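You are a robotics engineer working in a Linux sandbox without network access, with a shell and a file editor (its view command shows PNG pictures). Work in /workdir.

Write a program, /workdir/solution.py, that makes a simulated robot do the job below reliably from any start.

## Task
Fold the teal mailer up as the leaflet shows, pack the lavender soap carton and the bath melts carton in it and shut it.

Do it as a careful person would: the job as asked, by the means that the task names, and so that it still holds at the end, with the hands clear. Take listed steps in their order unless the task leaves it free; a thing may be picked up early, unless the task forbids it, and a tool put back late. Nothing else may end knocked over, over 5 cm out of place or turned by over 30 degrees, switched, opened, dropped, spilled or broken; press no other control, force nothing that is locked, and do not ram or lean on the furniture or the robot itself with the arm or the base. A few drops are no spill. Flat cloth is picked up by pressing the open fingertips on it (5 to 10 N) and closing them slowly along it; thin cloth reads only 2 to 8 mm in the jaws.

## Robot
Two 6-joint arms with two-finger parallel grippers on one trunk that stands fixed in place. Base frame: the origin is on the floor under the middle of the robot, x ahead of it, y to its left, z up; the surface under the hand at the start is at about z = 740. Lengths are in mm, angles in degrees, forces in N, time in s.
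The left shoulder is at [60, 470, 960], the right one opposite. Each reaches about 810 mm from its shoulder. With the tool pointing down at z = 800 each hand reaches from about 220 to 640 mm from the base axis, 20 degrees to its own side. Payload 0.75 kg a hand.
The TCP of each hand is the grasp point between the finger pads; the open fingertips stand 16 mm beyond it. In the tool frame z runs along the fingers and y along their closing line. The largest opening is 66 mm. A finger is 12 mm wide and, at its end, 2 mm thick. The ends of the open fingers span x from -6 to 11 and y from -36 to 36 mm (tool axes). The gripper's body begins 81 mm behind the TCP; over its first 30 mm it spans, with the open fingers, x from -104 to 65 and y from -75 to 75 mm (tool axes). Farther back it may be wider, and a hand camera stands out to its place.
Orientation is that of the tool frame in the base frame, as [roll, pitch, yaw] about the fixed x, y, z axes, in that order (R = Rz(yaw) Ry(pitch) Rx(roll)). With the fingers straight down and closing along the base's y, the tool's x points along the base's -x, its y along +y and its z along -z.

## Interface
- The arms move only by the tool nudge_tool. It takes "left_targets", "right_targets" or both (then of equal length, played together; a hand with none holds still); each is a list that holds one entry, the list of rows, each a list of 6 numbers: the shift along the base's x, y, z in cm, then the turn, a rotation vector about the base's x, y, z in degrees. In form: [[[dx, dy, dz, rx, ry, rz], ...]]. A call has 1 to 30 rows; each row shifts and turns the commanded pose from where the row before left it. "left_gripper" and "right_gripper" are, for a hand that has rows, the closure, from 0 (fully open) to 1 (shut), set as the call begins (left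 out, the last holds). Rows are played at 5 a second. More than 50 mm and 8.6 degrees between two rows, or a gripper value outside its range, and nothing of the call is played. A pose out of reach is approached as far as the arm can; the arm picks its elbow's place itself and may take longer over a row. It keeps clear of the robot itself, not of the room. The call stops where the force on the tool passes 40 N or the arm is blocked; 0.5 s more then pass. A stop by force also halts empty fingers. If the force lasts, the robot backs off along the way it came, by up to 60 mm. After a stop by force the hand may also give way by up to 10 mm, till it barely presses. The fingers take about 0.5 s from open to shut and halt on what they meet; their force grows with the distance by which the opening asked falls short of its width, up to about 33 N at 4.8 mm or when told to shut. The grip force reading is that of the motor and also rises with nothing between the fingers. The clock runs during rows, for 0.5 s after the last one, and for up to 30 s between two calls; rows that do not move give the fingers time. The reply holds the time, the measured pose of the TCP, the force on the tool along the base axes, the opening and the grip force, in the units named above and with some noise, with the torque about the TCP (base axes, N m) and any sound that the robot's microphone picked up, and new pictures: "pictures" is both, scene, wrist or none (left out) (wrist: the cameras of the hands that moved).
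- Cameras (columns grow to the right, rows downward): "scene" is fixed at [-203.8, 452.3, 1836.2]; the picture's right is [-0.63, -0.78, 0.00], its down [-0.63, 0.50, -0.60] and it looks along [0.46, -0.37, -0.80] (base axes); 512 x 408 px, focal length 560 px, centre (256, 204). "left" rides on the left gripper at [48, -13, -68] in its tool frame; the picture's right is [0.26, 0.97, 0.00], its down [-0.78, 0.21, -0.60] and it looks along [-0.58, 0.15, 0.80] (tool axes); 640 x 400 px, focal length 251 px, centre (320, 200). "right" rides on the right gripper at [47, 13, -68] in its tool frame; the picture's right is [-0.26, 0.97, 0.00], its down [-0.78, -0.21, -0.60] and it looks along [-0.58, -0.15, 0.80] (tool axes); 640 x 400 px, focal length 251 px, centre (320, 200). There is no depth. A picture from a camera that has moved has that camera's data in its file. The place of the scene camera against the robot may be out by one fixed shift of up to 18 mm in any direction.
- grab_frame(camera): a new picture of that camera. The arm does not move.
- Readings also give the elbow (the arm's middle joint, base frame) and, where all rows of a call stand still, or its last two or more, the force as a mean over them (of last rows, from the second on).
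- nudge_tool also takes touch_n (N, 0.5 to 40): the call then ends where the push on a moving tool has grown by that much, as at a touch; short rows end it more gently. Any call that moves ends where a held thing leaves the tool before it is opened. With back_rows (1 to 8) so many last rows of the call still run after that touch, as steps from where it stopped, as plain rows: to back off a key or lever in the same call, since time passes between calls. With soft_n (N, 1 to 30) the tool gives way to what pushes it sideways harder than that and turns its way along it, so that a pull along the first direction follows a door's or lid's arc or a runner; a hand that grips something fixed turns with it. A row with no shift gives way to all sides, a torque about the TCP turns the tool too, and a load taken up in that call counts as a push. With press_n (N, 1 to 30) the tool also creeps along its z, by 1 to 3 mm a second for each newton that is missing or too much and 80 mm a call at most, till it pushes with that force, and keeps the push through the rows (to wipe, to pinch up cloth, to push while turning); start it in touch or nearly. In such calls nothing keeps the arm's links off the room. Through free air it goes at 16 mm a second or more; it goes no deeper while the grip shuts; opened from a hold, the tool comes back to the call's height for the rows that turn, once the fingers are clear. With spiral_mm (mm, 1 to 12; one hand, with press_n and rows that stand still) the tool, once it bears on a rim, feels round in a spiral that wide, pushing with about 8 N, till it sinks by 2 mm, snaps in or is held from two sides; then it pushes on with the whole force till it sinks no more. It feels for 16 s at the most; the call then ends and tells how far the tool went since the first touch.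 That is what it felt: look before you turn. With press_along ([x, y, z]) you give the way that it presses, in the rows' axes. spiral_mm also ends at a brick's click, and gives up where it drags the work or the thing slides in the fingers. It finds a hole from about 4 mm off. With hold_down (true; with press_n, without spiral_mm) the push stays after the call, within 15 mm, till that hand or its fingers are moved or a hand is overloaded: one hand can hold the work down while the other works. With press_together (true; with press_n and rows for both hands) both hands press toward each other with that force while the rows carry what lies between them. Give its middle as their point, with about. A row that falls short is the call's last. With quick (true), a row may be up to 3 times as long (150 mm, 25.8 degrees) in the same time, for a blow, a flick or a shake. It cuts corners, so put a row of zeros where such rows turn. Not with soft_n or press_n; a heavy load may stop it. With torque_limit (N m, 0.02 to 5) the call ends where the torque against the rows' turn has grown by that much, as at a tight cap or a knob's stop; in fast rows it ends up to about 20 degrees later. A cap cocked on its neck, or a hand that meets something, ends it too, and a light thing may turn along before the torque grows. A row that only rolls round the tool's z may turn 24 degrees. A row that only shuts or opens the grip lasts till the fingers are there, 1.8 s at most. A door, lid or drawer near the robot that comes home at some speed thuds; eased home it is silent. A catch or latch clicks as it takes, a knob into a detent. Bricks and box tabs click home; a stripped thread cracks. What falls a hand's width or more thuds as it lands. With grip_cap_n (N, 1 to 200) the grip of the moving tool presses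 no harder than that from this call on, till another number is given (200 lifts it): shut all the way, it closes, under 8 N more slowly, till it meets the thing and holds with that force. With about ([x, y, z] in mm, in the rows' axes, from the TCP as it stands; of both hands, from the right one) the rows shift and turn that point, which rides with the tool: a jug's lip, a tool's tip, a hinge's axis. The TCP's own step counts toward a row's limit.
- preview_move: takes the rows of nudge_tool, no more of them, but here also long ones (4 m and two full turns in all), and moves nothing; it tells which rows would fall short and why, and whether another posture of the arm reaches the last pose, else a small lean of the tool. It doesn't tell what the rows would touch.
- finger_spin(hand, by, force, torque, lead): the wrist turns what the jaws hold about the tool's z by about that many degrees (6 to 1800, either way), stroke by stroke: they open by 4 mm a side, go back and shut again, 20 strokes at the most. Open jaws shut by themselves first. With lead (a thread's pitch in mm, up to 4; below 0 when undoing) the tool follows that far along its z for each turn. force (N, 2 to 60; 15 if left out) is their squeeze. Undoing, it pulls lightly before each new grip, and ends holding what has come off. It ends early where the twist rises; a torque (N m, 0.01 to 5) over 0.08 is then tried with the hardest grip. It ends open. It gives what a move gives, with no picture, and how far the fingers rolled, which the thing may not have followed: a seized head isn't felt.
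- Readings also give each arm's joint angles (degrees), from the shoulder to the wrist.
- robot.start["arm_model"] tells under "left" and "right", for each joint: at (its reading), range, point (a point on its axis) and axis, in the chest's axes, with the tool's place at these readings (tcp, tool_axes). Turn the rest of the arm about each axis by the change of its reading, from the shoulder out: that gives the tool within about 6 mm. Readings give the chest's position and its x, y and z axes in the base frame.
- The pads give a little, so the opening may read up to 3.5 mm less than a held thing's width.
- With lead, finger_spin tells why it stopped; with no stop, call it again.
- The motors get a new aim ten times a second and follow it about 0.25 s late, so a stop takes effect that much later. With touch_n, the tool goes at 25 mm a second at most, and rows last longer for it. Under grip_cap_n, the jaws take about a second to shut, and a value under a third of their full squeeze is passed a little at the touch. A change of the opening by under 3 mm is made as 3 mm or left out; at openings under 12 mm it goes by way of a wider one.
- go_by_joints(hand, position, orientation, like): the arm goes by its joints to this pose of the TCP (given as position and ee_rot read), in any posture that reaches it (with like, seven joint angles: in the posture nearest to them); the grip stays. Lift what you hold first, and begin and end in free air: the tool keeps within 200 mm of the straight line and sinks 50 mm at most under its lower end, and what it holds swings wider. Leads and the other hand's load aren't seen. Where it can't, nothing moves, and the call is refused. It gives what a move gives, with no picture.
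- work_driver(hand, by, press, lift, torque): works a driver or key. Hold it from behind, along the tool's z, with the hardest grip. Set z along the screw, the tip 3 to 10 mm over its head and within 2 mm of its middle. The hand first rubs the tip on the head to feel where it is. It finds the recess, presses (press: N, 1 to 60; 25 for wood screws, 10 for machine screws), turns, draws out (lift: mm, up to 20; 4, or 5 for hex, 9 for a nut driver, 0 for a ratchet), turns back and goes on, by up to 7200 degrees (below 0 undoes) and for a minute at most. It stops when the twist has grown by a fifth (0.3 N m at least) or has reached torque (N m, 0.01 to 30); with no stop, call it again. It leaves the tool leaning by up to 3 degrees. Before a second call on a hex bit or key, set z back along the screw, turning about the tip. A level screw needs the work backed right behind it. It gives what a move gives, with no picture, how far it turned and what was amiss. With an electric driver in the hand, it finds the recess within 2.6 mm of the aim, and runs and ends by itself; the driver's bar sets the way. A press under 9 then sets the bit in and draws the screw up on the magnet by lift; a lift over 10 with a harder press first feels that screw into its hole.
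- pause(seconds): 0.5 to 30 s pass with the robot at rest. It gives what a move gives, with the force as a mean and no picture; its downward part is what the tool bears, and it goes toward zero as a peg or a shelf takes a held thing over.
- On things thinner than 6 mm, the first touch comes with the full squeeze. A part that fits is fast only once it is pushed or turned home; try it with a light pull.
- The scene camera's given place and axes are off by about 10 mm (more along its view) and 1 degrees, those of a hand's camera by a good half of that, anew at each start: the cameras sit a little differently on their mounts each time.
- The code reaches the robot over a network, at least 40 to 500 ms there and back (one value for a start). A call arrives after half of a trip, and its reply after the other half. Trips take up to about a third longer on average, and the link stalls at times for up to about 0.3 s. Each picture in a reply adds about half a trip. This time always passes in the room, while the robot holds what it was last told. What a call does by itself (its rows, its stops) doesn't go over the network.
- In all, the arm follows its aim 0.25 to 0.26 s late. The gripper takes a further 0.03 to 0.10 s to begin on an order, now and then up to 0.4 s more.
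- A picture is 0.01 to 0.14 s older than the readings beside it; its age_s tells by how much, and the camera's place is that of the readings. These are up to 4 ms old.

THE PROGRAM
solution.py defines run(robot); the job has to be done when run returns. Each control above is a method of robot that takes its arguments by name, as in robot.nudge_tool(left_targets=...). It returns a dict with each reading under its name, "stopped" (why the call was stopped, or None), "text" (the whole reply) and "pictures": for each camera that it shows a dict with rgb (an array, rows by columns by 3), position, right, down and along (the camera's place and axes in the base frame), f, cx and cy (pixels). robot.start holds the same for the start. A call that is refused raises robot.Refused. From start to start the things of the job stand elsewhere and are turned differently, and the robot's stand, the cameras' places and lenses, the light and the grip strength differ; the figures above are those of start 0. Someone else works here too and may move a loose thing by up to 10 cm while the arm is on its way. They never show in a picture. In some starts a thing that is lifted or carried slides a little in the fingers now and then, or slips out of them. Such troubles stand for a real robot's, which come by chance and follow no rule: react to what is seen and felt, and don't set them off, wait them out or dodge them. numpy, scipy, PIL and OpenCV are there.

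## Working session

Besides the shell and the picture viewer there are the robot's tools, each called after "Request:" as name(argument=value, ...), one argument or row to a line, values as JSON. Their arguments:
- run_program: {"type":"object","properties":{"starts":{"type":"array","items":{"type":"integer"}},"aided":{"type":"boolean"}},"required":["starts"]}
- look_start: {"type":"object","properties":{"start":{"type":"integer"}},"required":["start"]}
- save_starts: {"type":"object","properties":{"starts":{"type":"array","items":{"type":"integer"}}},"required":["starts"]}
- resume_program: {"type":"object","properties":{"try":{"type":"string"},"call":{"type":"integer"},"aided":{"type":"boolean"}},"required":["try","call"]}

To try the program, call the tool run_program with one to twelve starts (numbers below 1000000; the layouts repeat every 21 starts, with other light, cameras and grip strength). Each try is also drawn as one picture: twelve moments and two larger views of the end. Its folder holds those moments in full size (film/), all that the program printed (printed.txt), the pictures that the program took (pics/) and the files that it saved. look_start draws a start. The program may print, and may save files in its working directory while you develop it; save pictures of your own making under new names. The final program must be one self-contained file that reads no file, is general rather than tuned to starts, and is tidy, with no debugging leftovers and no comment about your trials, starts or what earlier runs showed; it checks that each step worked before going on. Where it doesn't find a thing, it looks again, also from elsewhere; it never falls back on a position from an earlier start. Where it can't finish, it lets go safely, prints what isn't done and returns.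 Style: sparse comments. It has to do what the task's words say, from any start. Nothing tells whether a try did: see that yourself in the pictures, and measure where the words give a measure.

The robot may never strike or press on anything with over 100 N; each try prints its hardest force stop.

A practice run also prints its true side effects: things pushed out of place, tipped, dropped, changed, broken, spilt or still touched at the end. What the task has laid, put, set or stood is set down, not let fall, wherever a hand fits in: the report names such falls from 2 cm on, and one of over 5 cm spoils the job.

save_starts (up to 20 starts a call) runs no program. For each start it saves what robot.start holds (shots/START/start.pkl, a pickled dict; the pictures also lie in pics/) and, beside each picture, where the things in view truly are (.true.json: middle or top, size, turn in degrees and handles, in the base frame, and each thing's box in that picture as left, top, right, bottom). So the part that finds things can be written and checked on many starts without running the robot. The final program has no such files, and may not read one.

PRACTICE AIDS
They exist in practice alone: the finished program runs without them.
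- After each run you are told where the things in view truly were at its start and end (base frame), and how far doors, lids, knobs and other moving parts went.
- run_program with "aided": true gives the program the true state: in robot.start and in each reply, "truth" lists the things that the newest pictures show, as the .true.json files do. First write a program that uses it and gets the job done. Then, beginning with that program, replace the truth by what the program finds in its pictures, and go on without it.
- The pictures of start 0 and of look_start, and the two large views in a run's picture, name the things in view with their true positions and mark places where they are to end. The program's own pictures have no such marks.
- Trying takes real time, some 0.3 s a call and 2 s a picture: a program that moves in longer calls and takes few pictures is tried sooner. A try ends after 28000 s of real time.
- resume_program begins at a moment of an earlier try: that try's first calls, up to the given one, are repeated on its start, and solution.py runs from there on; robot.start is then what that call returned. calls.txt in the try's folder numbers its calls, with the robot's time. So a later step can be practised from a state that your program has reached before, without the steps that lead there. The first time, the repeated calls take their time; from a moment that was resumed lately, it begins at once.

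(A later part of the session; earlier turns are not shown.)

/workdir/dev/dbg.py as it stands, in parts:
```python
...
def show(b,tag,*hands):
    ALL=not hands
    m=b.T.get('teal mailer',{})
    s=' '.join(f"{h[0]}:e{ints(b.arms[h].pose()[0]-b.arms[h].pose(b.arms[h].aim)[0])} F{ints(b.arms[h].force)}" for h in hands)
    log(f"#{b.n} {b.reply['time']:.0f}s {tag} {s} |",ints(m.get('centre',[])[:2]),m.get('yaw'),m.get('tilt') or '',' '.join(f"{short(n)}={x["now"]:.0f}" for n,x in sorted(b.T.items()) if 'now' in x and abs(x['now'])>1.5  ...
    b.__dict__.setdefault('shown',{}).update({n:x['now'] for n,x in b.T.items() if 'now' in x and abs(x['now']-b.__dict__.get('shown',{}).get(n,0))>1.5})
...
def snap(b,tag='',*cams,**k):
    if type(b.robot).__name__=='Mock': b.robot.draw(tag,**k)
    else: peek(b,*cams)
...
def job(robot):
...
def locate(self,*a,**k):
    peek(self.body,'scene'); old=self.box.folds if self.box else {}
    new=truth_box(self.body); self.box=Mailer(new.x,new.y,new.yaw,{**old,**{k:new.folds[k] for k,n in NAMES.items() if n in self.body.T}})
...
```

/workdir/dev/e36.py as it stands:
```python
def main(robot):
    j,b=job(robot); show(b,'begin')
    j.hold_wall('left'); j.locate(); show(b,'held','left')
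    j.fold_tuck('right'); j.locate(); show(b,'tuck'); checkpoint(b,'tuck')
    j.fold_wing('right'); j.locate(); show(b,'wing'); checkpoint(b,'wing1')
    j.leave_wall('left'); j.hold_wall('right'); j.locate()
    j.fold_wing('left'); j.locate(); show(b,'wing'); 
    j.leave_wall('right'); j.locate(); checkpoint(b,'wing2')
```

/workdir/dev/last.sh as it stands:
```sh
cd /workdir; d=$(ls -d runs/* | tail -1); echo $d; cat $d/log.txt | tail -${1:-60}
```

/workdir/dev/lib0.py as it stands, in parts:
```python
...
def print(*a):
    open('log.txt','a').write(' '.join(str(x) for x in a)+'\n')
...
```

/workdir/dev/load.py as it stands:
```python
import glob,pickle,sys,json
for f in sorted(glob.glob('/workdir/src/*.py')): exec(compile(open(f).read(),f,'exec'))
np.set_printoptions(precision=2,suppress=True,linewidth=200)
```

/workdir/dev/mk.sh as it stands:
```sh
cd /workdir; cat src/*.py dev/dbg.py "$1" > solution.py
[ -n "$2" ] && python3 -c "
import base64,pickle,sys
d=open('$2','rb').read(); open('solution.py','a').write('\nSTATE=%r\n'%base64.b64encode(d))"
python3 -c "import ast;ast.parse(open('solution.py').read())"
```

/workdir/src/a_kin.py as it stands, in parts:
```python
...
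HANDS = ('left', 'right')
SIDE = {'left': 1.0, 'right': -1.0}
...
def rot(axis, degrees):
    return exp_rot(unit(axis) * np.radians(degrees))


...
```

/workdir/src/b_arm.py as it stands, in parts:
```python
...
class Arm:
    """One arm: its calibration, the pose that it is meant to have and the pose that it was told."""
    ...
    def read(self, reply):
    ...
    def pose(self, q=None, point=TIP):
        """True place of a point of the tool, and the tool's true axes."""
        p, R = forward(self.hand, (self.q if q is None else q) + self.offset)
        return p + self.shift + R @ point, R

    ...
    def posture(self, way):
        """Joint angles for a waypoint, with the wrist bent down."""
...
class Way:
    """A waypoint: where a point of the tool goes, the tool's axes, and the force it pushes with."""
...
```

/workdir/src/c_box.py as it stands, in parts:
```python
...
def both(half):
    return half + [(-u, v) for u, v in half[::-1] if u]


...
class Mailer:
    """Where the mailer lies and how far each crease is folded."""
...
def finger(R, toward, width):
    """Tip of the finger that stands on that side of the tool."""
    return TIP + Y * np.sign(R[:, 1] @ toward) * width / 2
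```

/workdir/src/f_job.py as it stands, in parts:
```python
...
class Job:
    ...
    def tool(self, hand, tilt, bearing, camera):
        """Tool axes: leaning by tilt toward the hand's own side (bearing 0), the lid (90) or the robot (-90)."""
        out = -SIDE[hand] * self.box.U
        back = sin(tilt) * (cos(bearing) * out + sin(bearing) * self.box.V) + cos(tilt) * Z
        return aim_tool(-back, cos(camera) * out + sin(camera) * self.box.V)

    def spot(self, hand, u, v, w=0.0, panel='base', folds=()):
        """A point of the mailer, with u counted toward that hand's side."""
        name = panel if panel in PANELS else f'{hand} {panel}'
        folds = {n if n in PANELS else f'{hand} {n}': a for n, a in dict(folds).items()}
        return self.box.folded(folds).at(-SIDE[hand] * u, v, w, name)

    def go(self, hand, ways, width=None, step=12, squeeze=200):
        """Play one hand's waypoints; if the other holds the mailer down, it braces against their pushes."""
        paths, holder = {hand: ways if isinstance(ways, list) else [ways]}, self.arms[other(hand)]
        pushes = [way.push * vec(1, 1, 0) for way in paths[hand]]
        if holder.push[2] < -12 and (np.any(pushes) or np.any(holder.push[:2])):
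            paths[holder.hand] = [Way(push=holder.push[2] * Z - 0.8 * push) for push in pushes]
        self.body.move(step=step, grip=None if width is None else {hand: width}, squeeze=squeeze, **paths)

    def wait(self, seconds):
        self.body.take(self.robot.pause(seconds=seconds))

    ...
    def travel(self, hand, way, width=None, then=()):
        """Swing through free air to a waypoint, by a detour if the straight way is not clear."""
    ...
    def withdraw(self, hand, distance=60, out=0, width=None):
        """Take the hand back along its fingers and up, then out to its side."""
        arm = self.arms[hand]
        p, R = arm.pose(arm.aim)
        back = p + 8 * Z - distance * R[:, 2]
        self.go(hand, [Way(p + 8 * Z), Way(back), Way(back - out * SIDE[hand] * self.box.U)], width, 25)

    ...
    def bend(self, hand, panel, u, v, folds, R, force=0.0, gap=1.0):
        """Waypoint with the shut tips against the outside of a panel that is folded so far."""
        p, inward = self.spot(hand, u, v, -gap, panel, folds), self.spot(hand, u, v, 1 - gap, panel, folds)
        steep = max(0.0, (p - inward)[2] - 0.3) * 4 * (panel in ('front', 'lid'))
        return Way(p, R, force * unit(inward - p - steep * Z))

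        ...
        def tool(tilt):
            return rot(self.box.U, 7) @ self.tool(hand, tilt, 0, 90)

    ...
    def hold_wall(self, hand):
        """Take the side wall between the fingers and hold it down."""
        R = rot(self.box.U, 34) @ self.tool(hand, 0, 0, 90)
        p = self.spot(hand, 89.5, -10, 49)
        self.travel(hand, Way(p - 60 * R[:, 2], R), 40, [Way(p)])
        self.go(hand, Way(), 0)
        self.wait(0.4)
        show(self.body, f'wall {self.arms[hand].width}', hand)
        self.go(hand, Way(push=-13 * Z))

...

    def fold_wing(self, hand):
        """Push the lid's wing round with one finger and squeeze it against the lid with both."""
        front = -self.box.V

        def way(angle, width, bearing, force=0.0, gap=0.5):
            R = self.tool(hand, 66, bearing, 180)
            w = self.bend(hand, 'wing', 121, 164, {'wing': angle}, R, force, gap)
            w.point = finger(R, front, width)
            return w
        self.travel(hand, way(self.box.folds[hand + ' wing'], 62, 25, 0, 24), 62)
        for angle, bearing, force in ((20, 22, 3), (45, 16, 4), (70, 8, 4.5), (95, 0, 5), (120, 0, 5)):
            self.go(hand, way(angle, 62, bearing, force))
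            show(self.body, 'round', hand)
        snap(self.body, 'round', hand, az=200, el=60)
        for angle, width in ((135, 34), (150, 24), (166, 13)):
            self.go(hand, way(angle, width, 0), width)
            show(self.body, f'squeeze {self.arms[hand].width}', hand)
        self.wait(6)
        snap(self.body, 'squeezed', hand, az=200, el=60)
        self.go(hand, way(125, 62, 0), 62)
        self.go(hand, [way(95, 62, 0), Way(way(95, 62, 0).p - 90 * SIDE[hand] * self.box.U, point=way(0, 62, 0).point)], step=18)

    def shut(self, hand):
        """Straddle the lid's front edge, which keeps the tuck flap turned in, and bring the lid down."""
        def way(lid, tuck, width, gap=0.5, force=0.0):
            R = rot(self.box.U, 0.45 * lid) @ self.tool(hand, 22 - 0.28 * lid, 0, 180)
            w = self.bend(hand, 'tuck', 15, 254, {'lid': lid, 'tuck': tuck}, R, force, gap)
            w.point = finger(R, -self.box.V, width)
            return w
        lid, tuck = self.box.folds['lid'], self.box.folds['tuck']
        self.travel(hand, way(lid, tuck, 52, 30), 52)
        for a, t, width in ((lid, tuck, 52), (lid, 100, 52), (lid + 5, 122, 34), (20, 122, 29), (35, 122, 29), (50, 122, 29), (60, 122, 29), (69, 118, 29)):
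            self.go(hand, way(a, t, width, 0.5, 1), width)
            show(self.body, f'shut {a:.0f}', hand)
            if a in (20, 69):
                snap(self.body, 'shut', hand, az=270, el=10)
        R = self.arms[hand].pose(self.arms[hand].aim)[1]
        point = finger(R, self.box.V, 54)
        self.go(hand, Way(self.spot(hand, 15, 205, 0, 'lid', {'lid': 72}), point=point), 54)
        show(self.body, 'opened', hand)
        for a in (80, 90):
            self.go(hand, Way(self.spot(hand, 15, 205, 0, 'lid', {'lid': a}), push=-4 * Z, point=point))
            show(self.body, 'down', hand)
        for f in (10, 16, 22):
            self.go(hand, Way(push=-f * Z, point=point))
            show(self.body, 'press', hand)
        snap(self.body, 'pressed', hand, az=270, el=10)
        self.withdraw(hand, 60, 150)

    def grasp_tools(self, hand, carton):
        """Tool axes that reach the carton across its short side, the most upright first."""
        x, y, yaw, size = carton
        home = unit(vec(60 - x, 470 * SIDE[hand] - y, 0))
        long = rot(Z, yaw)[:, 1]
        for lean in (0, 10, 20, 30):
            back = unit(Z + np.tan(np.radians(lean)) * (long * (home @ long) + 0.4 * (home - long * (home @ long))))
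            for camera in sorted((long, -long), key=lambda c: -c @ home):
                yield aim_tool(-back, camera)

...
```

```bash
cd /workdir; python3 - <<'E'
s=open('src/f_job.py').read()
a=s.index("    def fold_wing(self"); b=s.index("    def shut(self")
s=s[:a]+'''    def fold_wing(self, hand):
        """Push the lid's wing round with one finger and squeeze it against the lid with both."""
        front, side = -self.box.V, -SIDE[hand] * self.box.U

        def way(angle, width, bearing, force=0.0, gap=0.5, u=124):
            R = self.tool(hand, 68, bearing, 180)
            w = self.bend(hand, 'wing', u, 170, {'wing': angle}, R, force, gap)
            w.point = finger(R, front, width)
            return w
        self.travel(hand, way(self.box.folds[hand + ' wing'], 64, 25, 0, 24), 64)
        for angle, bearing, force in ((20, 22, 3), (45, 16, 4), (70, 8, 4.5), (95, 0, 5), (120, 0, 6), (135, 0, 6)):
            self.go(hand, way(angle, 64, bearing, force, u=124 + max(angle - 90, 0) / 6))
            show(self.body, 'round', hand)
        snap(self.body, 'round', hand, az=200, el=60)
        for width, force in ((36, 5), (24, 4), (12, 2)):
            R = self.tool(hand, 68, 0, 180)
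            self.go(hand, Way(self.spot(hand, 34, 170, width / 2, 'lid'), R, -force * side), width)
            show(self.body, f'squeeze {self.arms[hand].width}', hand)
        self.wait(6)
        snap(self.body, 'squeezed', hand, az=200, el=60)
        self.go(hand, Way(self.spot(hand, 40, 170, 27, 'lid')), 66)
        self.go(hand, [Way(self.spot(hand, 100, 185, 27, 'lid')), Way(self.spot(hand, 170, 190, 27, 'lid'))], step=18)

'''+s[b:]
s=s.replace("self.go(hand, Way(push=-13 * Z))","self.go(hand, Way(push=-18 * Z))")
open('src/f_job.py','w').write(s)
E
sh dev/mk.sh dev/e36.py; python3 dev/mock.py "x=405,y=0,yaw=-90,stiff=1.2,folds=BOXED" | head -48
```

```text
#3 5s begin  | 405,0 -90.0  BW=89 FW=89 LBE=90 LFE=90 LIW=90 LOW=90 LWT=90 RBE=90 RFE=90 RIW=90 ROW=90 RWT=90 
#6 12s wall 8.5 l:e0,0,0 F-2,3,1 | 405,-1 -90.2   
#8 13s held l:e3,6,-3 F12,1,24 | 409,6 -89.7  LWT=92 
#12 24s pinched 2.0 r:e0,1,0 F-3,-1,-1 | 404,8 -89.2  BW=87 r_tipp~tuck:29 r_fingerp~tuck:2 r_tipm~tuck:27
#14 35s turned r:e-4,3,1 F-3,-1,4 | 407,12 -87.7  FW=85 L=5 RLW=-2 TF=125 r_tipp~tuck:27 r_fingerp~tuck:8 r_tipm~tuck:28 l_fingerp~front:7 r_fingerm~tuck:4 r_carrm~right wing:1
#18 40s tuck  | 405,11 -88.1  BW=89 FW=83 LBE=90 LFE=90 LIW=91 LOW=90 LWT=91 RBE=90 RFE=90 RIW=90 ROW=90 RWT=90 TF=72 l_fingerp~front:5 r_tipp~tuck:25 r_tipm~tuck:25 r_fingerm~tuck:4 r_carrm~right wing:1
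CHECKPOINT tuck 18 40.5
#21 50s round r:e-3,2,0 F7,2,-2 | 402,10 -90.0  BW=92 L=5 RLW=5 l_fingerp~front:7 r_tipm~right wing:2
#22 50s round r:e0,-1,1 F7,-2,-1 | 401,10 -90.5 1 L=7 RLW=21 r_tipm~right wing:5
#23 52s round r:e2,-2,1 F5,-4,-1 | 402,11 -89.5 1 L=5 RLW=53 r_tipm~right wing:6 l_fingerp~front:2
#24 53s round r:e5,-4,1 F4,-4,-1 | 403,12 -88.9 1 L=4 RLW=90 l_fingerp~front:3 r_tipm~right wing:6
#25 54s round r:e13,-9,3 F-3,-9,3 | 405,13 -87.2 1 FW=83 L=2 RLW=117 l_fingerp~front:9 r_tipm~right wing:8
#26 55s round r:e18,-13,3 F-4,-9,3 | 407,15 -85.8 1 LWT=90 RLW=130 l_fingerp~front:10 r_tipm~right wing:8
#27 56s squeeze 36.4 r:e0,1,1 F4,-2,-1 | 405,13 -87.1 1 BW=89 RLW=140 l_fingerp~front:13 r_tipm~right wing:8 r_tipp~lid:9
#28 57s squeeze 24.4 r:e-5,4,1 F-4,-4,1 | 402,10 -87.7 1 RLW=156 r_tipp~lid:19 r_tipm~right wing:17 l_fingerp~front:4
#29 58s squeeze 12.4 r:e-5,4,0 F-4,-3,1 | 400,9 -88.2  RLW=170 r_tipp~lid:9 r_tipm~right wing:5 l_fingerp~front:4
#33 67s wing  | 400,10 -88.4  BW=84 FW=83 LBE=90 LFE=90 LIW=91 LOW=90 LWT=90 RBE=90 RFE=90 RIW=90 RLW=99 ROW=90 RWT=90 TF=72 l_fingerp~front:5 r_tipp~lid:3 r_tipm~right wing:3 r_fingerp~lid:2 r_fingerm~right wing:2
CHECKPOINT wing1 33 67.1
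#40 84s wall 8.5 r:e1,0,0 F-2,-3,1 | 410,10 -88.3  BW=90 FW=89 l_fingerp~front:3
#46 103s round l:e-2,-2,0 F7,-1,-1 | 406,8 -87.5  BW=92 FW=86 LLW=8 L=6 r_fingerm~front:3 l_tipp~left wing:3
#47 104s round l:e-3,-2,0 F6,2,-1 | 406,7 -87.8 1 LLW=34 l_tipp~left wing:4 r_fingerm~front:4
#48 105s round l:e-1,-2,1 F5,3,-1 | 407,6 -88.4 1 LLW=60 L=5 l_tipp~left wing:4 r_fingerm~front:4
#49 107s round l:e2,0,2 F4,3,-1 | 407,6 -89.0 1 LLW=86 L=3 l_tipp~left wing:4 r_fingerm~front:4
#50 108s round l:e8,4,3 F-3,7,2 | 409,5 -90.2 1 FW=84 LLW=112 l_tipp~left wing:5 r_fingerm~front:5
#51 109s round l:e12,7,4 F-5,7,3 | 410,4 -90.8 1 BW=89 LLW=126 l_tipp~left wing:5 r_fingerm~front:5
#52 110s squeeze 36.2 l:e4,3,1 F5,4,-1 | 409,4 -90.6 1 LLW=139 l_tipp~left wing:6 r_fingerm~front:8 l_fingerm~lid:3
#53 110s squeeze 24.4 l:e1,1,1 F-3,6,2 | 409,4 -90.7 1 LLW=151 l_tipp~left wing:5 l_fingerm~lid:8 r_fingerm~front:7 l_tipm~lid:1
#54 111s squeeze 12.6 l:e0,1,1 F-4,5,2 | 409,4 -90.3 1 LLW=166 l_tipp~left wing:6 l_fingerm~lid:7 r_fingerm~front:5 l_tipm~lid:3
#58 120s wing  | 407,3 -89.6  BW=87 FW=83 LBE=90 LFE=90 LIW=90 LLW=97 LOW=90 LWT=90 RBE=89 RFE=89 RIW=91 RLW=99 ROW=90 RWT=90 TF=72 l_tipp~left wing:4 l_tipm~lid:1 l_fingerm~lid:2 r_fingerm~front:8
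CHECKPOINT wing2 62 125.7
 r_fingerm~front:6 {'left': array([ 13.,  29., 114.,  88.,  64.,  40.]), 'right': array([ 55.,  10., 128., -55.,  33., -81.])} real 30s
```

```bash
cd /workdir; python3 - <<'E'
s=open('src/f_job.py').read()
s=s.replace("""R = rot(self.box.U, 34) @ self.tool(hand, 0, 0, 90)
        p = self.spot(hand, 89.5, -10, 49)""","""R = rot(self.box.U, 30) @ self.tool(hand, 0, 0, 90)
        p = self.spot(hand, 89.5, 0, 51)""")
s=s.replace("self.go(hand, Way(push=-18 * Z))","self.go(hand, Way(push=-15 * Z))")
open('src/f_job.py','w').write(s)
E
sh dev/mk.sh dev/e36.py runs/061_start15/packed.ck
```

```text
(no output)
```

Request:
resume_program(
  try="runs/061_start15",
  call=482,
  aided=true,
)

```text
start 15: the program ran to its end; ended at 847 s after 4 calls; force stops 0; side effects: gift box left side is still touched; gift box left inner is still touched; picture: runs/062_start15/film.png
truly, at the start (base frame, mm): teal mailer middle [348.0, 19.0, 741.0], turned -96.0 degrees; lavender soap carton middle [535.0, 204.0, 749.0], turned 55.0 degrees; teal mailer inside top [352.0, 19.0, 743.0], turned -96.0 degrees; bath melts carton middle [442.0, -269.0, 749.0], turned -25.0 degrees; teal mailer right inner wall middle [327.0, -174.0, 741.0], turned to 0.0 degrees (shut 90.0, open 0.0); teal mailer right wall top middle [330.0, -140.0, 741.0], turned to 0.0 degrees (shut 90.0, open 0.0); teal mailer right outer wall middle [334.0, -105.0, 741.0], turned to -0.0 degrees (shut 90.0, open 0.0); teal mailer right front ear middle [249.0, -86.0, 741.0], turned to -0.0 degrees (shut 90.0, open 0.0); teal mailer right back ear middle [422.0, -105.0, 741.0], turned to 0.0 degrees (shut 90.0, open 0.0); teal mailer front wall middle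 [261.0, 29.0, 741.0], turned to 0.0 degrees (shut 90.0, open 0.0); teal mailer right lid wing middle [510.0, -105.0, 741.0], turned to 0.0 degrees (shut 90.0, open 0.0); teal mailer back wall middle [436.0, 9.0, 741.0], turned to -0.0 degrees (shut 90.0, open 0.0); teal mailer lid middle [521.0, 0.0, 741.0], turned to -0.0 degrees (shut 90.0, open 0.0); teal mailer left front ear middle [275.0, 143.0, 741.0], turned to -0.0 degrees (shut 90.0, open 0.0); teal mailer left outer wall middle [362.0, 143.0, 741.0], turned to -0.0 degrees (shut 90.0, open 0.0)
truly, at the end (base frame, mm): teal mailer middle [406.0, -3.0, 742.0], turned -87.0 degrees; lavender soap carton middle [408.0, 27.0, 753.0], turned 93.0 degrees; teal mailer inside top [410.0, -3.0, 743.0], turned -87.0 degrees; bath melts carton middle [412.0, -35.0, 752.0], turned 93.0 degrees; teal mailer left wall top middle [401.0, 87.0, 805.0], turned to 83.7 degrees (shut 90.0, open 0.0); teal mailer left inner wall middle [401.0, 84.0, 774.0], turned to 96.7 degrees (shut 90.0, open 0.0); teal mailer left outer wall middle [401.0, 90.0, 773.0], turned to 89.7 degrees (shut 90.0, open 0.0); teal mailer left front ear middle [369.0, 85.0, 772.0], turned to 89.5 degrees (shut 90.0, open 0.0); teal mailer left lid wing middle [457.0, 105.0, 860.0], turned to 0.0 degrees (shut 90.0, open 0.0); teal mailer right wall top middle [411.0, -93.0, 804.0], turned to 94.0 degrees (shut 90.0, open 0.0); teal mailer front wall middle [349.0, -6.0, 773.0], turned to 89.3 degrees (shut 90.0, open 0.0); teal mailer right lid wing middle [466.0, -105.0, 860.0], turned to 9.2 degrees (shut 90.0, open 0.0); teal mailer back wall middle [463.0, 0.0, 773.0], turned to 89.3 degrees (shut 90.0, open 0.0); teal mailer right front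 ear middle [380.0, -95.0, 772.0], turned to 89.5 degrees (shut 90.0, open 0.0); teal mailer right outer wall middle [411.0, -96.0, 773.0], turned to 89.6 degrees (shut 90.0, open 0.0); teal mailer lid middle [463.0, 0.0, 859.0], turned to 0.7 degrees (shut 90.0, open 0.0)
truly, parts that move: teal mailer right inner wall turns from 90 (shut) to 0 (open) degrees: 0 at the start, 0 to 85.4 on the way, 85.4 at the end; teal mailer right wall top turns from 90 (shut) to 0 (open) degrees: 0 at the start, 0 to 94 on the way, 94 at the end; teal mailer right outer wall turns from 90 (shut) to 0 (open) degrees: -0 at the start, -0 to 89.6 on the way, 89.6 at the end; teal mailer right front ear turns from 90 (shut) to 0 (open) degrees: -0 at the start, -0 to 89.5 on the way, 89.5 at the end; teal mailer right back ear turns from 90 (shut) to 0 (open) degrees: 0 at the start, 0 to 89.5 on the way, 89.5 at the end; teal mailer front wall turns from 90 (shut) to 0 (open) degrees: 0 at the start, 0 to 89.3 on the way, 89.3 at the end; teal mailer right lid wing turns from 90 (shut) to 0 (open) degrees: 0 at the start, 0 to 9.2 on the way, 9.2 at the end; teal mailer back wall turns from 90 (shut) to 0 (open) degrees: -0 at the start, -0 to 89.3 on the way, 89.3 at the end
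```

```bash
cd /workdir; sh dev/last.sh 50
```

```text
runs/062_start15
   ! 0 taken
#483 843s begin  | 406,-2 -87.0  FW=89 LFE=90 LIW=96 LOW=90 LWT=83 RBE=90 RFE=90 RIW=85 RLW=9 ROW=90 RWT=94 
EXC Refused('0.4 is not a number from 0.5 to 30') main:1030 hold_wall:778 wait:426 call:67 _answer:53
```

```bash
cd /workdir; sed -i 's/self.wait(0.4)/self.wait(0.5)/' src/f_job.py; sh dev/mk.sh dev/e36.py runs/061_start15/packed.ck
```

```text
(no output)
```

Request:
resume_program(
  try="runs/061_start15",
  call=482,
  aided=true,
)

```text
start 15: the program ran to its end; ended at 881 s after 17 calls; force stops 0; side effects: gift box left side is still touched; gift box left inner is still touched; picture: runs/063_start15/film.png
truly, at the start (base frame, mm): teal mailer middle [348.0, 19.0, 741.0], turned -96.0 degrees; lavender soap carton middle [535.0, 204.0, 749.0], turned 55.0 degrees; teal mailer inside top [352.0, 19.0, 743.0], turned -96.0 degrees; bath melts carton middle [442.0, -269.0, 749.0], turned -25.0 degrees; teal mailer right inner wall middle [327.0, -174.0, 741.0], turned to 0.0 degrees (shut 90.0, open 0.0); teal mailer right wall top middle [330.0, -140.0, 741.0], turned to 0.0 degrees (shut 90.0, open 0.0); teal mailer right outer wall middle [334.0, -105.0, 741.0], turned to -0.0 degrees (shut 90.0, open 0.0); teal mailer right front ear middle [249.0, -86.0, 741.0], turned to -0.0 degrees (shut 90.0, open 0.0); teal mailer right back ear middle [422.0, -105.0, 741.0], turned to 0.0 degrees (shut 90.0, open 0.0); teal mailer front wall middle [261.0, 29.0, 741.0], turned to 0.0 degrees (shut 90.0, open 0.0); teal mailer right lid wing middle [510.0, -105.0, 741.0], turned to 0.0 degrees (shut 90.0, open 0.0); teal mailer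 back wall middle [436.0, 9.0, 741.0], turned to -0.0 degrees (shut 90.0, open 0.0); teal mailer lid middle [521.0, 0.0, 741.0], turned to -0.0 degrees (shut 90.0, open 0.0); teal mailer left front ear middle [275.0, 143.0, 741.0], turned to -0.0 degrees (shut 90.0, open 0.0); teal mailer left outer wall middle [362.0, 143.0, 741.0], turned to -0.0 degrees (shut 90.0, open 0.0)
truly, at the end (base frame, mm): teal mailer middle [407.0, -3.0, 741.0], turned -86.0 degrees; lavender soap carton middle [408.0, 27.0, 752.0], turned 94.0 degrees; teal mailer inside top [411.0, -2.0, 743.0], turned -86.0 degrees; bath melts carton middle [413.0, -35.0, 752.0], turned 93.0 degrees; teal mailer left wall top middle [401.0, 87.0, 805.0], turned to 83.8 degrees (shut 90.0, open 0.0); teal mailer left inner wall middle [401.0, 84.0, 774.0], turned to 96.5 degrees (shut 90.0, open 0.0); teal mailer left outer wall middle [401.0, 91.0, 773.0], turned to 89.6 degrees (shut 90.0, open 0.0); teal mailer left front ear middle [369.0, 85.0, 772.0], turned to 89.5 degrees (shut 90.0, open 0.0); teal mailer left back ear middle [433.0, 89.0, 772.0], turned to 89.5 degrees (shut 90.0, open 0.0); teal mailer left lid wing middle [456.0, 106.0, 860.0], turned to 0.0 degrees (shut 90.0, open 0.0); teal mailer right lid wing middle [470.0, -104.0, 860.0], turned to -1.8 degrees (shut 90.0, open 0.0); teal mailer front wall middle [350.0, -6.0, 773.0], turned to 89.4 degrees (shut 90.0, open 0.0); teal mailer back wall middle [463.0, 1.0, 773.0], turned to 89.6 degrees (shut 90.0, open 0.0); teal mailer lid middle [462.0, 1.0, 859.0], turned to 1.5 degrees (shut 90.0, open 0.0); teal mailer right wall top middle [412.0, -93.0, 804.0], turned to 93.9 degrees (shut 90.0, open 0.0); teal mailer tuck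 flap middle [435.0, -1.0, 922.0], turned to 72.0 degrees (shut 90.0, open 0.0)
truly, parts that move: teal mailer right inner wall turns from 90 (shut) to 0 (open) degrees: 0 at the start, 0 to 85.4 on the way, 85.4 at the end; teal mailer right wall top turns from 90 (shut) to 0 (open) degrees: 0 at the start, 0 to 94 on the way, 93.9 at the end; teal mailer right outer wall turns from 90 (shut) to 0 (open) degrees: -0 at the start, -0 to 89.6 on the way, 89.6 at the end; teal mailer right front ear turns from 90 (shut) to 0 (open) degrees: -0 at the start, -0 to 89.5 on the way, 89.5 at the end; teal mailer right back ear turns from 90 (shut) to 0 (open) degrees: 0 at the start, 0 to 0 on the way, 0 at the end; teal mailer front wall turns from 90 (shut) to 0 (open) degrees: 0 at the start, 0 to 89.4 on the way, 89.4 at the end; teal mailer right lid wing turns from 90 (shut) to 0 (open) degrees: 0 at the start, -8.2 to 9.2 on the way, -1.8 at the end; teal mailer back wall turns from 90 (shut) to 0 (open) degrees: -0 at the start, -0 to 89.6 on the way, 89.6 at the end
```

```bash
cd /workdir; sh dev/last.sh 50
```

```text
runs/063_start15
   ! 0 taken
#483 843s begin  | 406,-2 -87.0  FW=89 LFE=90 LIW=96 LOW=90 LWT=83 RFE=90 RIW=85 RLW=9 ROW=90 RWT=94 
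#486 848s wall 8.5 l:e2,0,2 F-2,3,1 | 406,-3 -87.0  BW=89 
#488 849s held l:e2,0,2 F1,0,15 | 406,-3 -87.0   
#492 862s pinched 1.8 r:e0,3,1 F-2,-1,1 | 406,-3 -87.0   
#495 875s turned r:e-2,2,1 F-3,-1,3 | 407,-3 -86.0  LBE=90 L=2 RLW=-8 TF=125 
#499 881s tuck  | 407,-3 -86.0  BW=90 FW=89 LBE=90 LIW=96 LOW=90 LWT=84 RLW=-2 ROW=90 RWT=94 TF=72 
CHECKPOINT tuck 499 880.6
EXC Failed('the right arm cannot reach [ 498. -120.  856.]') main:1032 fold_wing:818 travel:443 posture:159
```

```bash
cd /workdir; cat > tmp/t.py <<'E'
exec(open('/workdir/dev/load.py').read())
np.set_printoptions(precision=0,suppress=True,linewidth=200)
j=Job.__new__(Job); j.arms={h:Arm(h) for h in HANDS}
for bx,yaw in ((405,-90),(415,-84),(385,-90)):
  j.box=Mailer(bx,0,yaw,{'back':90})
  for bearing,ang,gap in ((25,0,24),(15,0,24),(8,0,24),(0,0,24),(0,90,0),(0,135,0)):
    out=[]
    for tilt in (55,62,68):
        R=j.tool('right',tilt,bearing,180); w=j.bend('right','wing',124,170,{'wing':ang},R,0,gap); w.point=finger(R,-j.box.V,64)
        try: out.append(str(j.arms['right'].posture(w)))
        except Failed: out.append('-')
    print(bx,yaw,bearing,ang,*out)
E
python3 tmp/t.py
```

```text
405 -90 25 0 [ 19.  56.  57.  55.  81. 107.] [ 18.  59.  57.  62.  84. 109.] [ 17.  61.  57.  67.  86. 112.]
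405 -90 15 0 [19. 50. 69. 60. 71. 93.] [18. 52. 70. 67. 74. 92.] [17. 54. 70. 72. 76. 93.]
405 -90 8 0 [19. 46. 76. 63. 64. 82.] [18. 48. 77. 71. 67. 78.] [17. 50. 78. 77. 70. 77.]
405 -90 0 0 [20. 41. 84. 68. 56. 68.] [19. 43. 85. 77. 59. 60.] [17. 45. 86. 84. 63. 54.]
405 -90 0 90 [28. 34. 97. 76. 48. 63.] [26. 36. 99. 86. 52. 53.] [ 25.  39. 100.  93.  57.  46.]
405 -90 0 135 [31. 38. 90. 74. 47. 68.] [29. 40. 92. 85. 51. 57.] [28. 42. 93. 93. 55. 50.]
415 -84 25 0 - - -
415 -84 15 0 [19. 60. 48. 56. 81. 99.] [ 18.  62.  49.  63.  83. 100.] [ 17.  65.  49.  68.  85. 102.]
415 -84 8 0 [19. 54. 59. 59. 73. 87.] [18. 56. 59. 66. 75. 85.] [17. 59. 60. 72. 77. 85.]
415 -84 0 0 [20. 49. 69. 62. 64. 74.] [18. 51. 70. 70. 66. 67.] [17. 53. 70. 77. 69. 62.]
415 -84 0 90 [26. 40. 87. 69. 55. 67.] [25. 42. 88. 78. 59. 58.] [24. 44. 89. 85. 62. 52.]
415 -84 0 135 [29. 43. 80. 68. 54. 72.] [28. 45. 81. 77. 57. 63.] [27. 47. 82. 85. 60. 56.]
385 -90 25 0 [ 20.  52.  65.  56.  79. 104.] [ 19.  55.  66.  63.  81. 105.] [ 18.  57.  66.  68.  84. 108.]
385 -90 15 0 [20. 46. 76. 61. 69. 90.] [18. 49. 77. 68. 72. 89.] [17. 51. 77. 74. 75. 90.]
385 -90 8 0 [20. 42. 83. 65. 62. 79.] [19. 45. 84. 73. 65. 75.] [18. 47. 84. 79. 69. 73.]
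385 -90 0 0 [21. 38. 90. 70. 54. 65.] [19. 40. 91. 79. 58. 57.] [18. 42. 92. 86. 62. 51.]
385 -90 0 90 [ 29.  32. 102.  79.  47.  60.] [ 28.  34. 104.  89.  52.  50.] [ 26.  37. 105.  96.  57.  42.]
385 -90 0 135 [32. 35. 95. 77. 46. 65.] [30. 37. 97. 88. 50. 54.] [29. 39. 98. 96. 54. 46.]
```

```bash
cd /workdir; python3 - <<'E'
s=open('src/f_job.py').read()
s=s.replace("' wing'], 64, 25, 0, 24), 64)","' wing'], 64, 10, 0, 24), 64)").replace("((20, 22, 3), (45, 16, 4), (70, 8, 4.5),","((20, 10, 3), (45, 8, 4), (70, 4, 4.5),")
open('src/f_job.py','w').write(s)
E
sed -i "/hold_wall('left')/d;/fold_tuck/d" dev/e36.py; sh dev/mk.sh dev/e36.py runs/063_start15/tuck.ck
```

```text
(no output)
```

Request:
resume_program(
  try="runs/063_start15",
  call=499,
  aided=true,
)

```text
start 15: the program ran to its end; ended at 974 s after 51 calls; force stops 0; side effects: none; picture: runs/064_start15/film.png
truly, at the start (base frame, mm): teal mailer middle [348.0, 19.0, 741.0], turned -96.0 degrees; lavender soap carton middle [535.0, 204.0, 749.0], turned 55.0 degrees; teal mailer inside top [352.0, 19.0, 743.0], turned -96.0 degrees; bath melts carton middle [442.0, -269.0, 749.0], turned -25.0 degrees; teal mailer right inner wall middle [327.0, -174.0, 741.0], turned to 0.0 degrees (shut 90.0, open 0.0); teal mailer right wall top middle [330.0, -140.0, 741.0], turned to 0.0 degrees (shut 90.0, open 0.0); teal mailer right outer wall middle [334.0, -105.0, 741.0], turned to -0.0 degrees (shut 90.0, open 0.0); teal mailer right front ear middle [249.0, -86.0, 741.0], turned to -0.0 degrees (shut 90.0, open 0.0); teal mailer right back ear middle [422.0, -105.0, 741.0], turned to 0.0 degrees (shut 90.0, open 0.0); teal mailer front wall middle [261.0,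 29.0, 741.0], turned to 0.0 degrees (shut 90.0, open 0.0); teal mailer right lid wing middle [510.0, -105.0, 741.0], turned to 0.0 degrees (shut 90.0, open 0.0); teal mailer back wall middle [436.0, 9.0, 741.0], turned to -0.0 degrees (shut 90.0, open 0.0); teal mailer lid middle [521.0, 0.0, 741.0], turned to -0.0 degrees (shut 90.0, open 0.0); teal mailer left front ear middle [275.0, 143.0, 741.0], turned to -0.0 degrees (shut 90.0, open 0.0); teal mailer left outer wall middle [362.0, 143.0, 741.0], turned to -0.0 degrees (shut 90.0, open 0.0)
truly, at the end (base frame, mm): teal mailer middle [404.0, -4.0, 742.0], turned -88.0 degrees; lavender soap carton middle [406.0, 25.0, 753.0], turned 92.0 degrees; teal mailer inside top [408.0, -4.0, 743.0], turned -88.0 degrees; bath melts carton middle [410.0, -37.0, 752.0], turned 91.0 degrees; teal mailer left lid wing middle [433.0, 74.0, 859.0], turned to 102.1 degrees (shut 90.0, open 0.0); teal mailer left wall top middle [401.0, 86.0, 805.0], turned to 84.3 degrees (shut 90.0, open 0.0); teal mailer left outer wall middle [401.0, 89.0, 773.0], turned to 89.6 degrees (shut 90.0, open 0.0); teal mailer left inner wall middle [401.0, 82.0, 774.0], turned to 95.0 degrees (shut 90.0, open 0.0); teal mailer right wall top middle [407.0, -95.0, 804.0], turned to 94.9 degrees (shut 90.0, open 0.0); teal mailer right lid wing middle [438.0, -89.0, 859.0], turned to 80.4 degrees (shut 90.0, open 0.0); teal mailer left front ear middle [369.0, 85.0, 772.0], turned to 89.5 degrees (shut 90.0, open 0.0); teal mailer right outer wall middle [407.0, -98.0, 773.0], turned to 89.6 degrees (shut 90.0, open 0.0); teal mailer right inner wall middle [407.0, -91.0, 773.0], turned to 85.5 degrees (shut 90.0, open 0.0); teal mailer lid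 middle [458.0, -3.0, 859.0], turned to 0.1 degrees (shut 90.0, open 0.0); teal mailer tuck flap middle [431.0, -4.0, 922.0], turned to 72.0 degrees (shut 90.0, open 0.0); teal mailer back wall middle [460.0, -3.0, 773.0], turned to 91.0 degrees (shut 90.0, open 0.0)
truly, parts that move: teal mailer right inner wall turns from 90 (shut) to 0 (open) degrees: 0 at the start, 0 to 85.6 on the way, 85.5 at the end; teal mailer right wall top turns from 90 (shut) to 0 (open) degrees: 0 at the start, 0 to 94.9 on the way, 94.9 at the end; teal mailer right outer wall turns from 90 (shut) to 0 (open) degrees: -0 at the start, -0 to 89.6 on the way, 89.6 at the end; teal mailer right front ear turns from 90 (shut) to 0 (open) degrees: -0 at the start, -0 to 89.5 on the way, 89.5 at the end; teal mailer right back ear turns from 90 (shut) to 0 (open) degrees: 0 at the start, 0 to 89.5 on the way, 89.5 at the end; teal mailer front wall turns from 90 (shut) to 0 (open) degrees: 0 at the start, 0 to 89.5 on the way, 89.5 at the end; teal mailer right lid wing turns from 90 (shut) to 0 (open) degrees: 0 at the start, -8.2 to 170.7 on the way, 80.4 at the end; teal mailer back wall turns from 90 (shut) to 0 (open) degrees: -0 at the start, -0 to 91.2 on the way, 91 at the end
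```

```bash
cd /workdir; sh dev/last.sh 50
```

```text
runs/064_start15
   ! 0 taken
#500 881s begin  | 407,-3 -86.0  BW=90 FW=89 LFE=90 LIW=96 LOW=90 LWT=84 RIW=85 RLW=-2 ROW=90 RWT=94 TF=72 
#502 888s round r:e-3,2,-4 F7,0,-4 | 406,-3 -87.0  BW=91 L=5 RFE=90 RLW=18 
#503 889s round r:e-4,2,-3 F5,-1,-3 | 405,-3 -87.0 1 RLW=43 
#504 890s round r:e-7,5,-1 F4,-1,-3 | 405,-3 -87.0 1 L=3 RLW=78 
#505 891s round r:e-7,8,0 F4,0,-2 | 405,-3 -87.0  RLW=107 
#506 892s round r:e0,5,3 F-3,-4,1 | 406,-3 -87.0  RLW=129 
#507 893s round r:e5,1,3 F-3,-2,0 | 406,-3 -87.0  BW=90 L=-2 RLW=141 
#509 895s squeeze 35.9 r:e-6,7,0 F4,1,-4 | 404,-7 -87.0  RBE=90 
   ! 510 stopped in row 1 (right hand): the held thing left the tool; the commanded pose is now the measured one
#511 898s squeeze 23.9 r:e-7,8,1 F-2,-1,1 | 402,-7 -87.0  BW=91 RLW=156 
#512 899s squeeze 13.3 r:e-8,8,1 F-3,-1,1 | 401,-8 -88.0  RLW=169 
#517 909s wing  | 401,-8 -88.0  BW=91 FW=90 LIW=96 LOW=90 LWT=84 RIW=86 RLW=80 ROW=90 RWT=94 TF=72 
CHECKPOINT wing1 517 909.4
#525 930s wall 8.5 r:e1,1,1 F-2,-2,2 | 404,-4 -88.0   
#532 949s round l:e-3,-1,-3 F5,-1,-3 | 404,-4 -87.0 1 LLW=17 L=5 
#533 950s round l:e-5,-3,-3 F5,0,-3 | 404,-4 -87.0 1 LLW=44 
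#534 951s round l:e-7,-6,-2 F3,1,-2 | 404,-4 -87.0 1 LLW=76 L=4 
#535 952s round l:e-6,-5,-1 F3,0,-3 | 404,-4 -87.0  LLW=101 
#536 953s round l:e1,-2,3 F-3,4,1 | 404,-4 -87.0  LLW=126 
#537 954s round l:e6,1,4 F-4,4,2 | 404,-4 -88.0  LLW=140 
#539 956s squeeze 36.1 l:e-3,-4,0 F5,-1,0 | 404,-4 -88.0  LBE=90 L=2 
#540 957s squeeze 22.3 l:e-4,-5,2 F-3,3,2 | 403,-3 -88.0  LLW=159 
#541 958s squeeze 10.6 l:e-5,-5,2 F-3,1,2 | 403,-3 -87.0  LLW=172 
#546 968s wing  | 403,-3 -88.0  BW=91 FW=90 LIW=95 LLW=102 LOW=90 LWT=84 RIW=86 RLW=80 ROW=90 RWT=95 TF=72 
CHECKPOINT wing2 550 973.9
```

```bash
cd /workdir; python3 - <<'E'
s=open('src/f_job.py').read()
s=s.replace("""        self.go(hand, Way(self.spot(hand, 40, 170, 27, 'lid')), 66)
        self.go(hand, [Way(self.spot(hand, 100, 185, 27, 'lid')), Way(self.spot(hand, 170, 190, 27, 'lid'))], step=18)
""","""        self.go(hand, Way(self.spot(hand, 40, 170, 13, 'lid')), 42)
        self.go(hand, [Way(self.spot(hand, 100, 178, 13, 'lid')), Way(self.spot(hand, 170, 190, 13, 'lid'))], step=18)
""")
a=s.index("    def shut(self"); b=s.index("    def grasp_tools(self")
s=s[:a]+'''    def shut(self, hand):
        """Straddle the lid's front edge, which keeps the tuck flap turned in, and bring the lid down."""
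        def way(lid, tuck, width, gap=0.5, force=0.0):
            R = rot(self.box.U, 0.45 * lid) @ self.tool(hand, 22 - 0.2 * lid, 0, 0)
            w = self.bend(hand, 'tuck', 10, 256, {'lid': lid, 'tuck': tuck}, R, 0, gap)
            return Way(w.p, R, -force * Z, finger(R, -self.box.V, width))
        lid, tuck = self.box.folds['lid'], self.box.folds['tuck']
        self.travel(hand, way(lid, tuck, 46, 30), 46)
        for a, t, width, force in ((lid, tuck, 46, 2), (lid, 100, 40, 6), (lid + 5, 122, 31, 7), (20, 124, 28, 5), (35, 124, 28, 4), (50, 124, 28, 3), (60, 124, 28, 3), (69, 120, 28, 3)):
            self.go(hand, way(a, t, width, 0.5, force), width)
            show(self.body, f'shut {a:.0f} w{self.arms[hand].width}', hand)
            if a in (20, 69):
                snap(self.body, 'shut', hand, az=270, el=10)
        R = self.arms[hand].pose(self.arms[hand].aim)[1]
        point = finger(R, self.box.V, 54)
        self.go(hand, Way(self.spot(hand, 10, 205, 0, 'lid', {'lid': 72}), push=-3 * Z, point=point), 54)
        show(self.body, 'opened', hand)
        for a in (80, 90):
            self.go(hand, Way(self.spot(hand, 10, 205, 0, 'lid', {'lid': a}), push=-4 * Z, point=point))
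            show(self.body, 'down', hand)
        for f in (10, 16, 22):
            self.go(hand, Way(push=-f * Z, point=point))
            show(self.body, 'press', hand)
        snap(self.body, 'pressed', hand, az=270, el=10)
        self.withdraw(hand, 60, 150)

'''+s[b:]
open('src/f_job.py','w').write(s)
E
cat > dev/e40.py <<'E'
def main(robot):
    j,b=job(robot); show(b,'begin')
    j.shut('left'); j.locate(); show(b,'end')
E
sh dev/mk.sh dev/e40.py; python3 dev/mock.py "x=405,y=0,yaw=-90,stiff=1.0,folds={**BOXED,'tuck':72,'left wing':100,'right wing':100},cartons={'lavender soap carton':(405,29,90,(52,76,19)),'bath melts carton':(405,-34,-90,(46,70,18))}" | head -48
```

```text
#3 5s begin  | 405,0 -90.0  BW=90 FW=89 LBE=90 LFE=90 LIW=90 LLW=100 LOW=90 LWT=90 RBE=90 RFE=90 RIW=90 RLW=100 ROW=90 RWT=90 TF=72 
#6 14s shut 1 w46.0 l:e0,1,-2 F7,-6,3 | 404,0 -90.0  L=2 TF=80 l_tipm~tuck:1
#7 15s shut 1 w40.1 l:e-2,0,-4 F5,-5,6 | 405,0 -90.0  L=5 TF=109 l_tipm~tuck:5
#8 16s shut 6 w31.1 l:e-3,-1,1 F3,-4,10 | 405,-1 -90.1  BW=87 L=12 TF=117 l_tipm~tuck:11 tuck~left wing:1 tuck~right wing:1
#9 18s shut 20 w28.1 l:e-7,-3,-2 F2,-4,6 | 405,-2 -90.1  BW=89 L=25 l_tipm~tuck:11 tuck~left wing:1 tuck~right wing:1
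#10 19s shut 35 w28.7 l:e-6,-4,2 F1,-3,6 | 406,-2 -90.2  BW=92 L=34 TF=114 l_tipm~tuck:6 l_tipp~lid:8
#11 20s shut 50 w28.6 l:e-7,-5,2 F-1,-2,4 | 408,-2 -90.2  L=51 TF=107 l_tipp~lid:8 l_tipm~tuck:7
#12 21s shut 60 w28.7 l:e-5,-5,4 F-1,-1,6 | 410,-3 -90.3  L=61 TF=100 l_tipp~lid:7 l_tipm~tuck:7 front~tuck:2
#13 22s shut 69 w29.1 l:e1,-5,15 F-4,4,15 | 411,-3 -90.4  BW=83 FW=83 L=71 TF=84 l_tipp~lid:11 l_tipm~tuck:16 front~tuck:6
#14 23s opened l:e2,1,0 F3,-4,1 | 412,0 -90.7  BW=92 FW=89 TF=73 l_tipm~tuck:12 front~tuck:4 l_tipp~lid:3
#15 24s down l:e1,2,-1 F2,-2,3 | 410,1 -90.6  L=80 l_tipp~lid:3
#16 25s down l:e2,1,3 F-2,2,9 | 410,0 -90.6  FW=92 L=86 TF=67 l_tipp~lid:8 front~tuck:3
#17 26s press l:e1,1,2 F4,-1,12 | 410,0 -90.6  TF=63 l_tipp~lid:12 front~tuck:5
#18 27s press l:e1,1,2 F-5,4,17 | 410,0 -90.5  TF=60 l_tipp~lid:18 front~tuck:9
#19 28s press l:e0,1,1 F-8,6,24 | 410,1 -90.5  TF=57 l_tipp~lid:25 front~tuck:14
#21 32s end  | 409,1 -90.1  BW=92 FW=89 LBE=90 LFE=90 LIW=90 LLW=100 LOW=90 LWT=90 L=52 RBE=90 RFE=90 RIW=90 RLW=100 ROW=90 RWT=90 TF=72 l_tipp~lid:25 front~tuck:14 l_tipp~tuck:1
  {'left': array([ 61.,   8., 127., -49.,  30.,   9.]), 'right': array([ 27., -13., 134.,   7.,  51., -38.])} real 6s
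```

```bash
cd /workdir; cat > dev/e40.py <<'E'
def main(robot):
    j,b=job(robot); show(b,'begin')
    j.shut('left'); j.locate(); show(b,'end')
E
sed -i 's/(lid + 5, 122, 31, 7), (20, 124, 28, 5), (35, 124, 28, 4), (50, 124, 28, 3), (60, 124, 28, 3), (69, 120, 28, 3)/(lid + 5, 120, 31, 8), (20, 122, 26, 7), (35, 122, 25, 6), (50, 122, 24, 5), (58, 122, 24, 4), (64, 122, 24, 4), (69, 120, 28, 3)/' src/f_job.py
sh dev/mk.sh dev/e40.py runs/064_start15/wing2.ck
```

```text
(no output)
```

Request:
resume_program(
  try="runs/064_start15",
  call=550,
  aided=true,
)

```text
start 15: the program ran to its end; ended at 1008 s after 24 calls; force stops 0; side effects: none; picture: runs/065_start15/film.png
truly, at the start (base frame, mm): teal mailer middle [348.0, 19.0, 741.0], turned -96.0 degrees; lavender soap carton middle [535.0, 204.0, 749.0], turned 55.0 degrees; teal mailer inside top [352.0, 19.0, 743.0], turned -96.0 degrees; bath melts carton middle [442.0, -269.0, 749.0], turned -25.0 degrees; teal mailer right inner wall middle [327.0, -174.0, 741.0], turned to 0.0 degrees (shut 90.0, open 0.0); teal mailer right wall top middle [330.0, -140.0, 741.0], turned to 0.0 degrees (shut 90.0, open 0.0); teal mailer right outer wall middle [334.0, -105.0, 741.0], turned to -0.0 degrees (shut 90.0, open 0.0); teal mailer right front ear middle [249.0, -86.0, 741.0], turned to -0.0 degrees (shut 90.0, open 0.0); teal mailer right back ear middle [422.0, -105.0, 741.0], turned to 0.0 degrees (shut 90.0, open 0.0); teal mailer front wall middle [261.0, 29.0, 741.0], turned to 0.0 degrees (shut 90.0, open 0.0); teal mailer right lid wing middle [510.0, -105.0, 741.0], turned to 0.0 degrees (shut 90.0, open 0.0); teal mailer back wall middle [436.0, 9.0, 741.0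], turned to -0.0 degrees (shut 90.0, open 0.0); teal mailer lid middle [521.0, 0.0, 741.0], turned to -0.0 degrees (shut 90.0, open 0.0); teal mailer left front ear middle [275.0, 143.0, 741.0], turned to -0.0 degrees (shut 90.0, open 0.0); teal mailer left outer wall middle [362.0, 143.0, 741.0], turned to -0.0 degrees (shut 90.0, open 0.0)
truly, at the end (base frame, mm): teal mailer middle [404.0, -6.0, 741.0], turned -86.0 degrees; lavender soap carton middle [403.0, 25.0, 752.0], turned 94.0 degrees; teal mailer left front ear middle [366.0, 82.0, 771.0], turned to 89.5 degrees (shut 90.0, open 0.0); teal mailer left inner wall middle [397.0, 80.0, 774.0], turned to 95.0 degrees (shut 90.0, open 0.0); teal mailer right wall top middle [410.0, -96.0, 804.0], turned to 93.6 degrees (shut 90.0, open 0.0); teal mailer right lid wing middle [406.0, -88.0, 819.0], turned to 88.9 degrees (shut 90.0, open 0.0); teal mailer right outer wall middle [410.0, -99.0, 773.0], turned to 89.6 degrees (shut 90.0, open 0.0); teal mailer right inner wall middle [410.0, -92.0, 773.0], turned to 85.8 degrees (shut 90.0, open 0.0); teal mailer tuck flap middle [345.0, -10.0, 858.0], turned to 60.3 degrees (shut 90.0, open 0.0); teal mailer front wall middle [348.0, -10.0, 773.0], turned to 90.9 degrees (shut 90.0, open 0.0); teal mailer lid middle [415.0, -5.0, 837.0], turned to 52.3 degrees (shut 90.0, open 0.0); teal mailer back wall middle [459.0, -2.0, 773.0], turned to 91.2 degrees (shut 90.0, open 0.0)
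truly, parts that move: teal mailer right inner wall turns from 90 (shut) to 0 (open) degrees: 0 at the start, 0 to 85.8 on the way, 85.8 at the end; teal mailer right wall top turns from 90 (shut) to 0 (open) degrees: 0 at the start, 0 to 94.9 on the way, 93.6 at the end; teal mailer right outer wall turns from 90 (shut) to 0 (open) degrees: -0 at the start, -0 to 89.6 on the way, 89.6 at the end; teal mailer right front ear turns from 90 (shut) to 0 (open) degrees: -0 at the start, -0 to 89.5 on the way, 89.5 at the end; teal mailer right back ear turns from 90 (shut) to 0 (open) degrees: 0 at the start, 0 to 89.5 on the way, 89.5 at the end; teal mailer front wall turns from 90 (shut) to 0 (open) degrees: 0 at the start, 0 to 91.3 on the way, 90.9 at the end; teal mailer right lid wing turns from 90 (shut) to 0 (open) degrees: 0 at the start, -1.8 to 170.7 on the way, 88.9 at the end; teal mailer back wall turns from 90 (shut) to 0 (open) degrees: -0 at the start, -0 to 91.3 on the way, 91.2 at the end
```

```bash
cd /workdir; sh dev/last.sh 50
```

```text
runs/065_start15
   ! 0 taken
#551 974s begin  | 404,-4 -88.0  LBE=90 LFE=90 LIW=95 LLW=102 LOW=90 LWT=84 RBE=90 RFE=90 RIW=86 RLW=80 ROW=90 RWT=95 
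#554 986s shut 0 w45.5 l:e0,2,-3 F4,-4,2 | 404,-4 -88.0  BW=91 TF=79 
#555 987s shut 0 w39.8 l:e0,3,-2 F4,-3,3 | 404,-4 -88.0  L=2 TF=106 
#556 988s shut 5 w31.1 l:e-1,2,3 F1,0,10 | 404,-4 -88.0  L=7 TF=115 
#557 990s shut 20 w25.3 l:e-4,0,-2 F2,-2,6 | 407,-6 -88.0  FW=90 L=24 
   ! 559 stopped in row 3 (left hand): the held thing left the tool; the commanded pose is now the measured one
#560 993s shut 35 w23.9 l:e-5,0,-6 F0,-3,4 | 413,-6 -89.0  L=45 RLW=88 TF=106 
#561 994s shut 50 w23.9 l:e-4,0,-5 F-1,-1,4 | 413,-6 -89.0  L=59 TF=99 
#562 995s shut 58 w23.7 l:e-3,-1,-4 F0,-2,3 | 414,-7 -88.0  L=67 TF=94 
#563 996s shut 64 w23.7 l:e-3,0,-4 F0,-1,3 | 415,-7 -89.0  L=73 TF=88 
#564 997s shut 69 w27.8 l:e-3,0,-4 F0,-1,3 | 415,-7 -89.0  L=76 TF=82 
#566 998s opened l:e2,3,-5 F2,-4,1 | 409,-6 -87.0  TF=73 
#567 999s down l:e2,3,-3 F1,-1,3 | 408,-6 -87.0  L=82 TF=71 
#568 1000s down l:e4,2,6 F-2,4,12 | 409,-7 -86.0  FW=91 L=86 TF=57 
#569 1001s press l:e4,1,5 F-2,6,17 | 409,-7 -86.0   
#570 1002s press l:e4,1,5 F0,2,23 | 409,-7 -86.0   
#571 1003s press l:e4,1,5 F0,4,27 | 409,-7 -86.0   
#574 1008s end  | 404,-6 -86.0  BW=91 FW=91 LBE=90 LFE=90 LIW=95 LLW=102 LWT=84 L=52 RLW=89 ROW=90 RWT=94 TF=60 
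```

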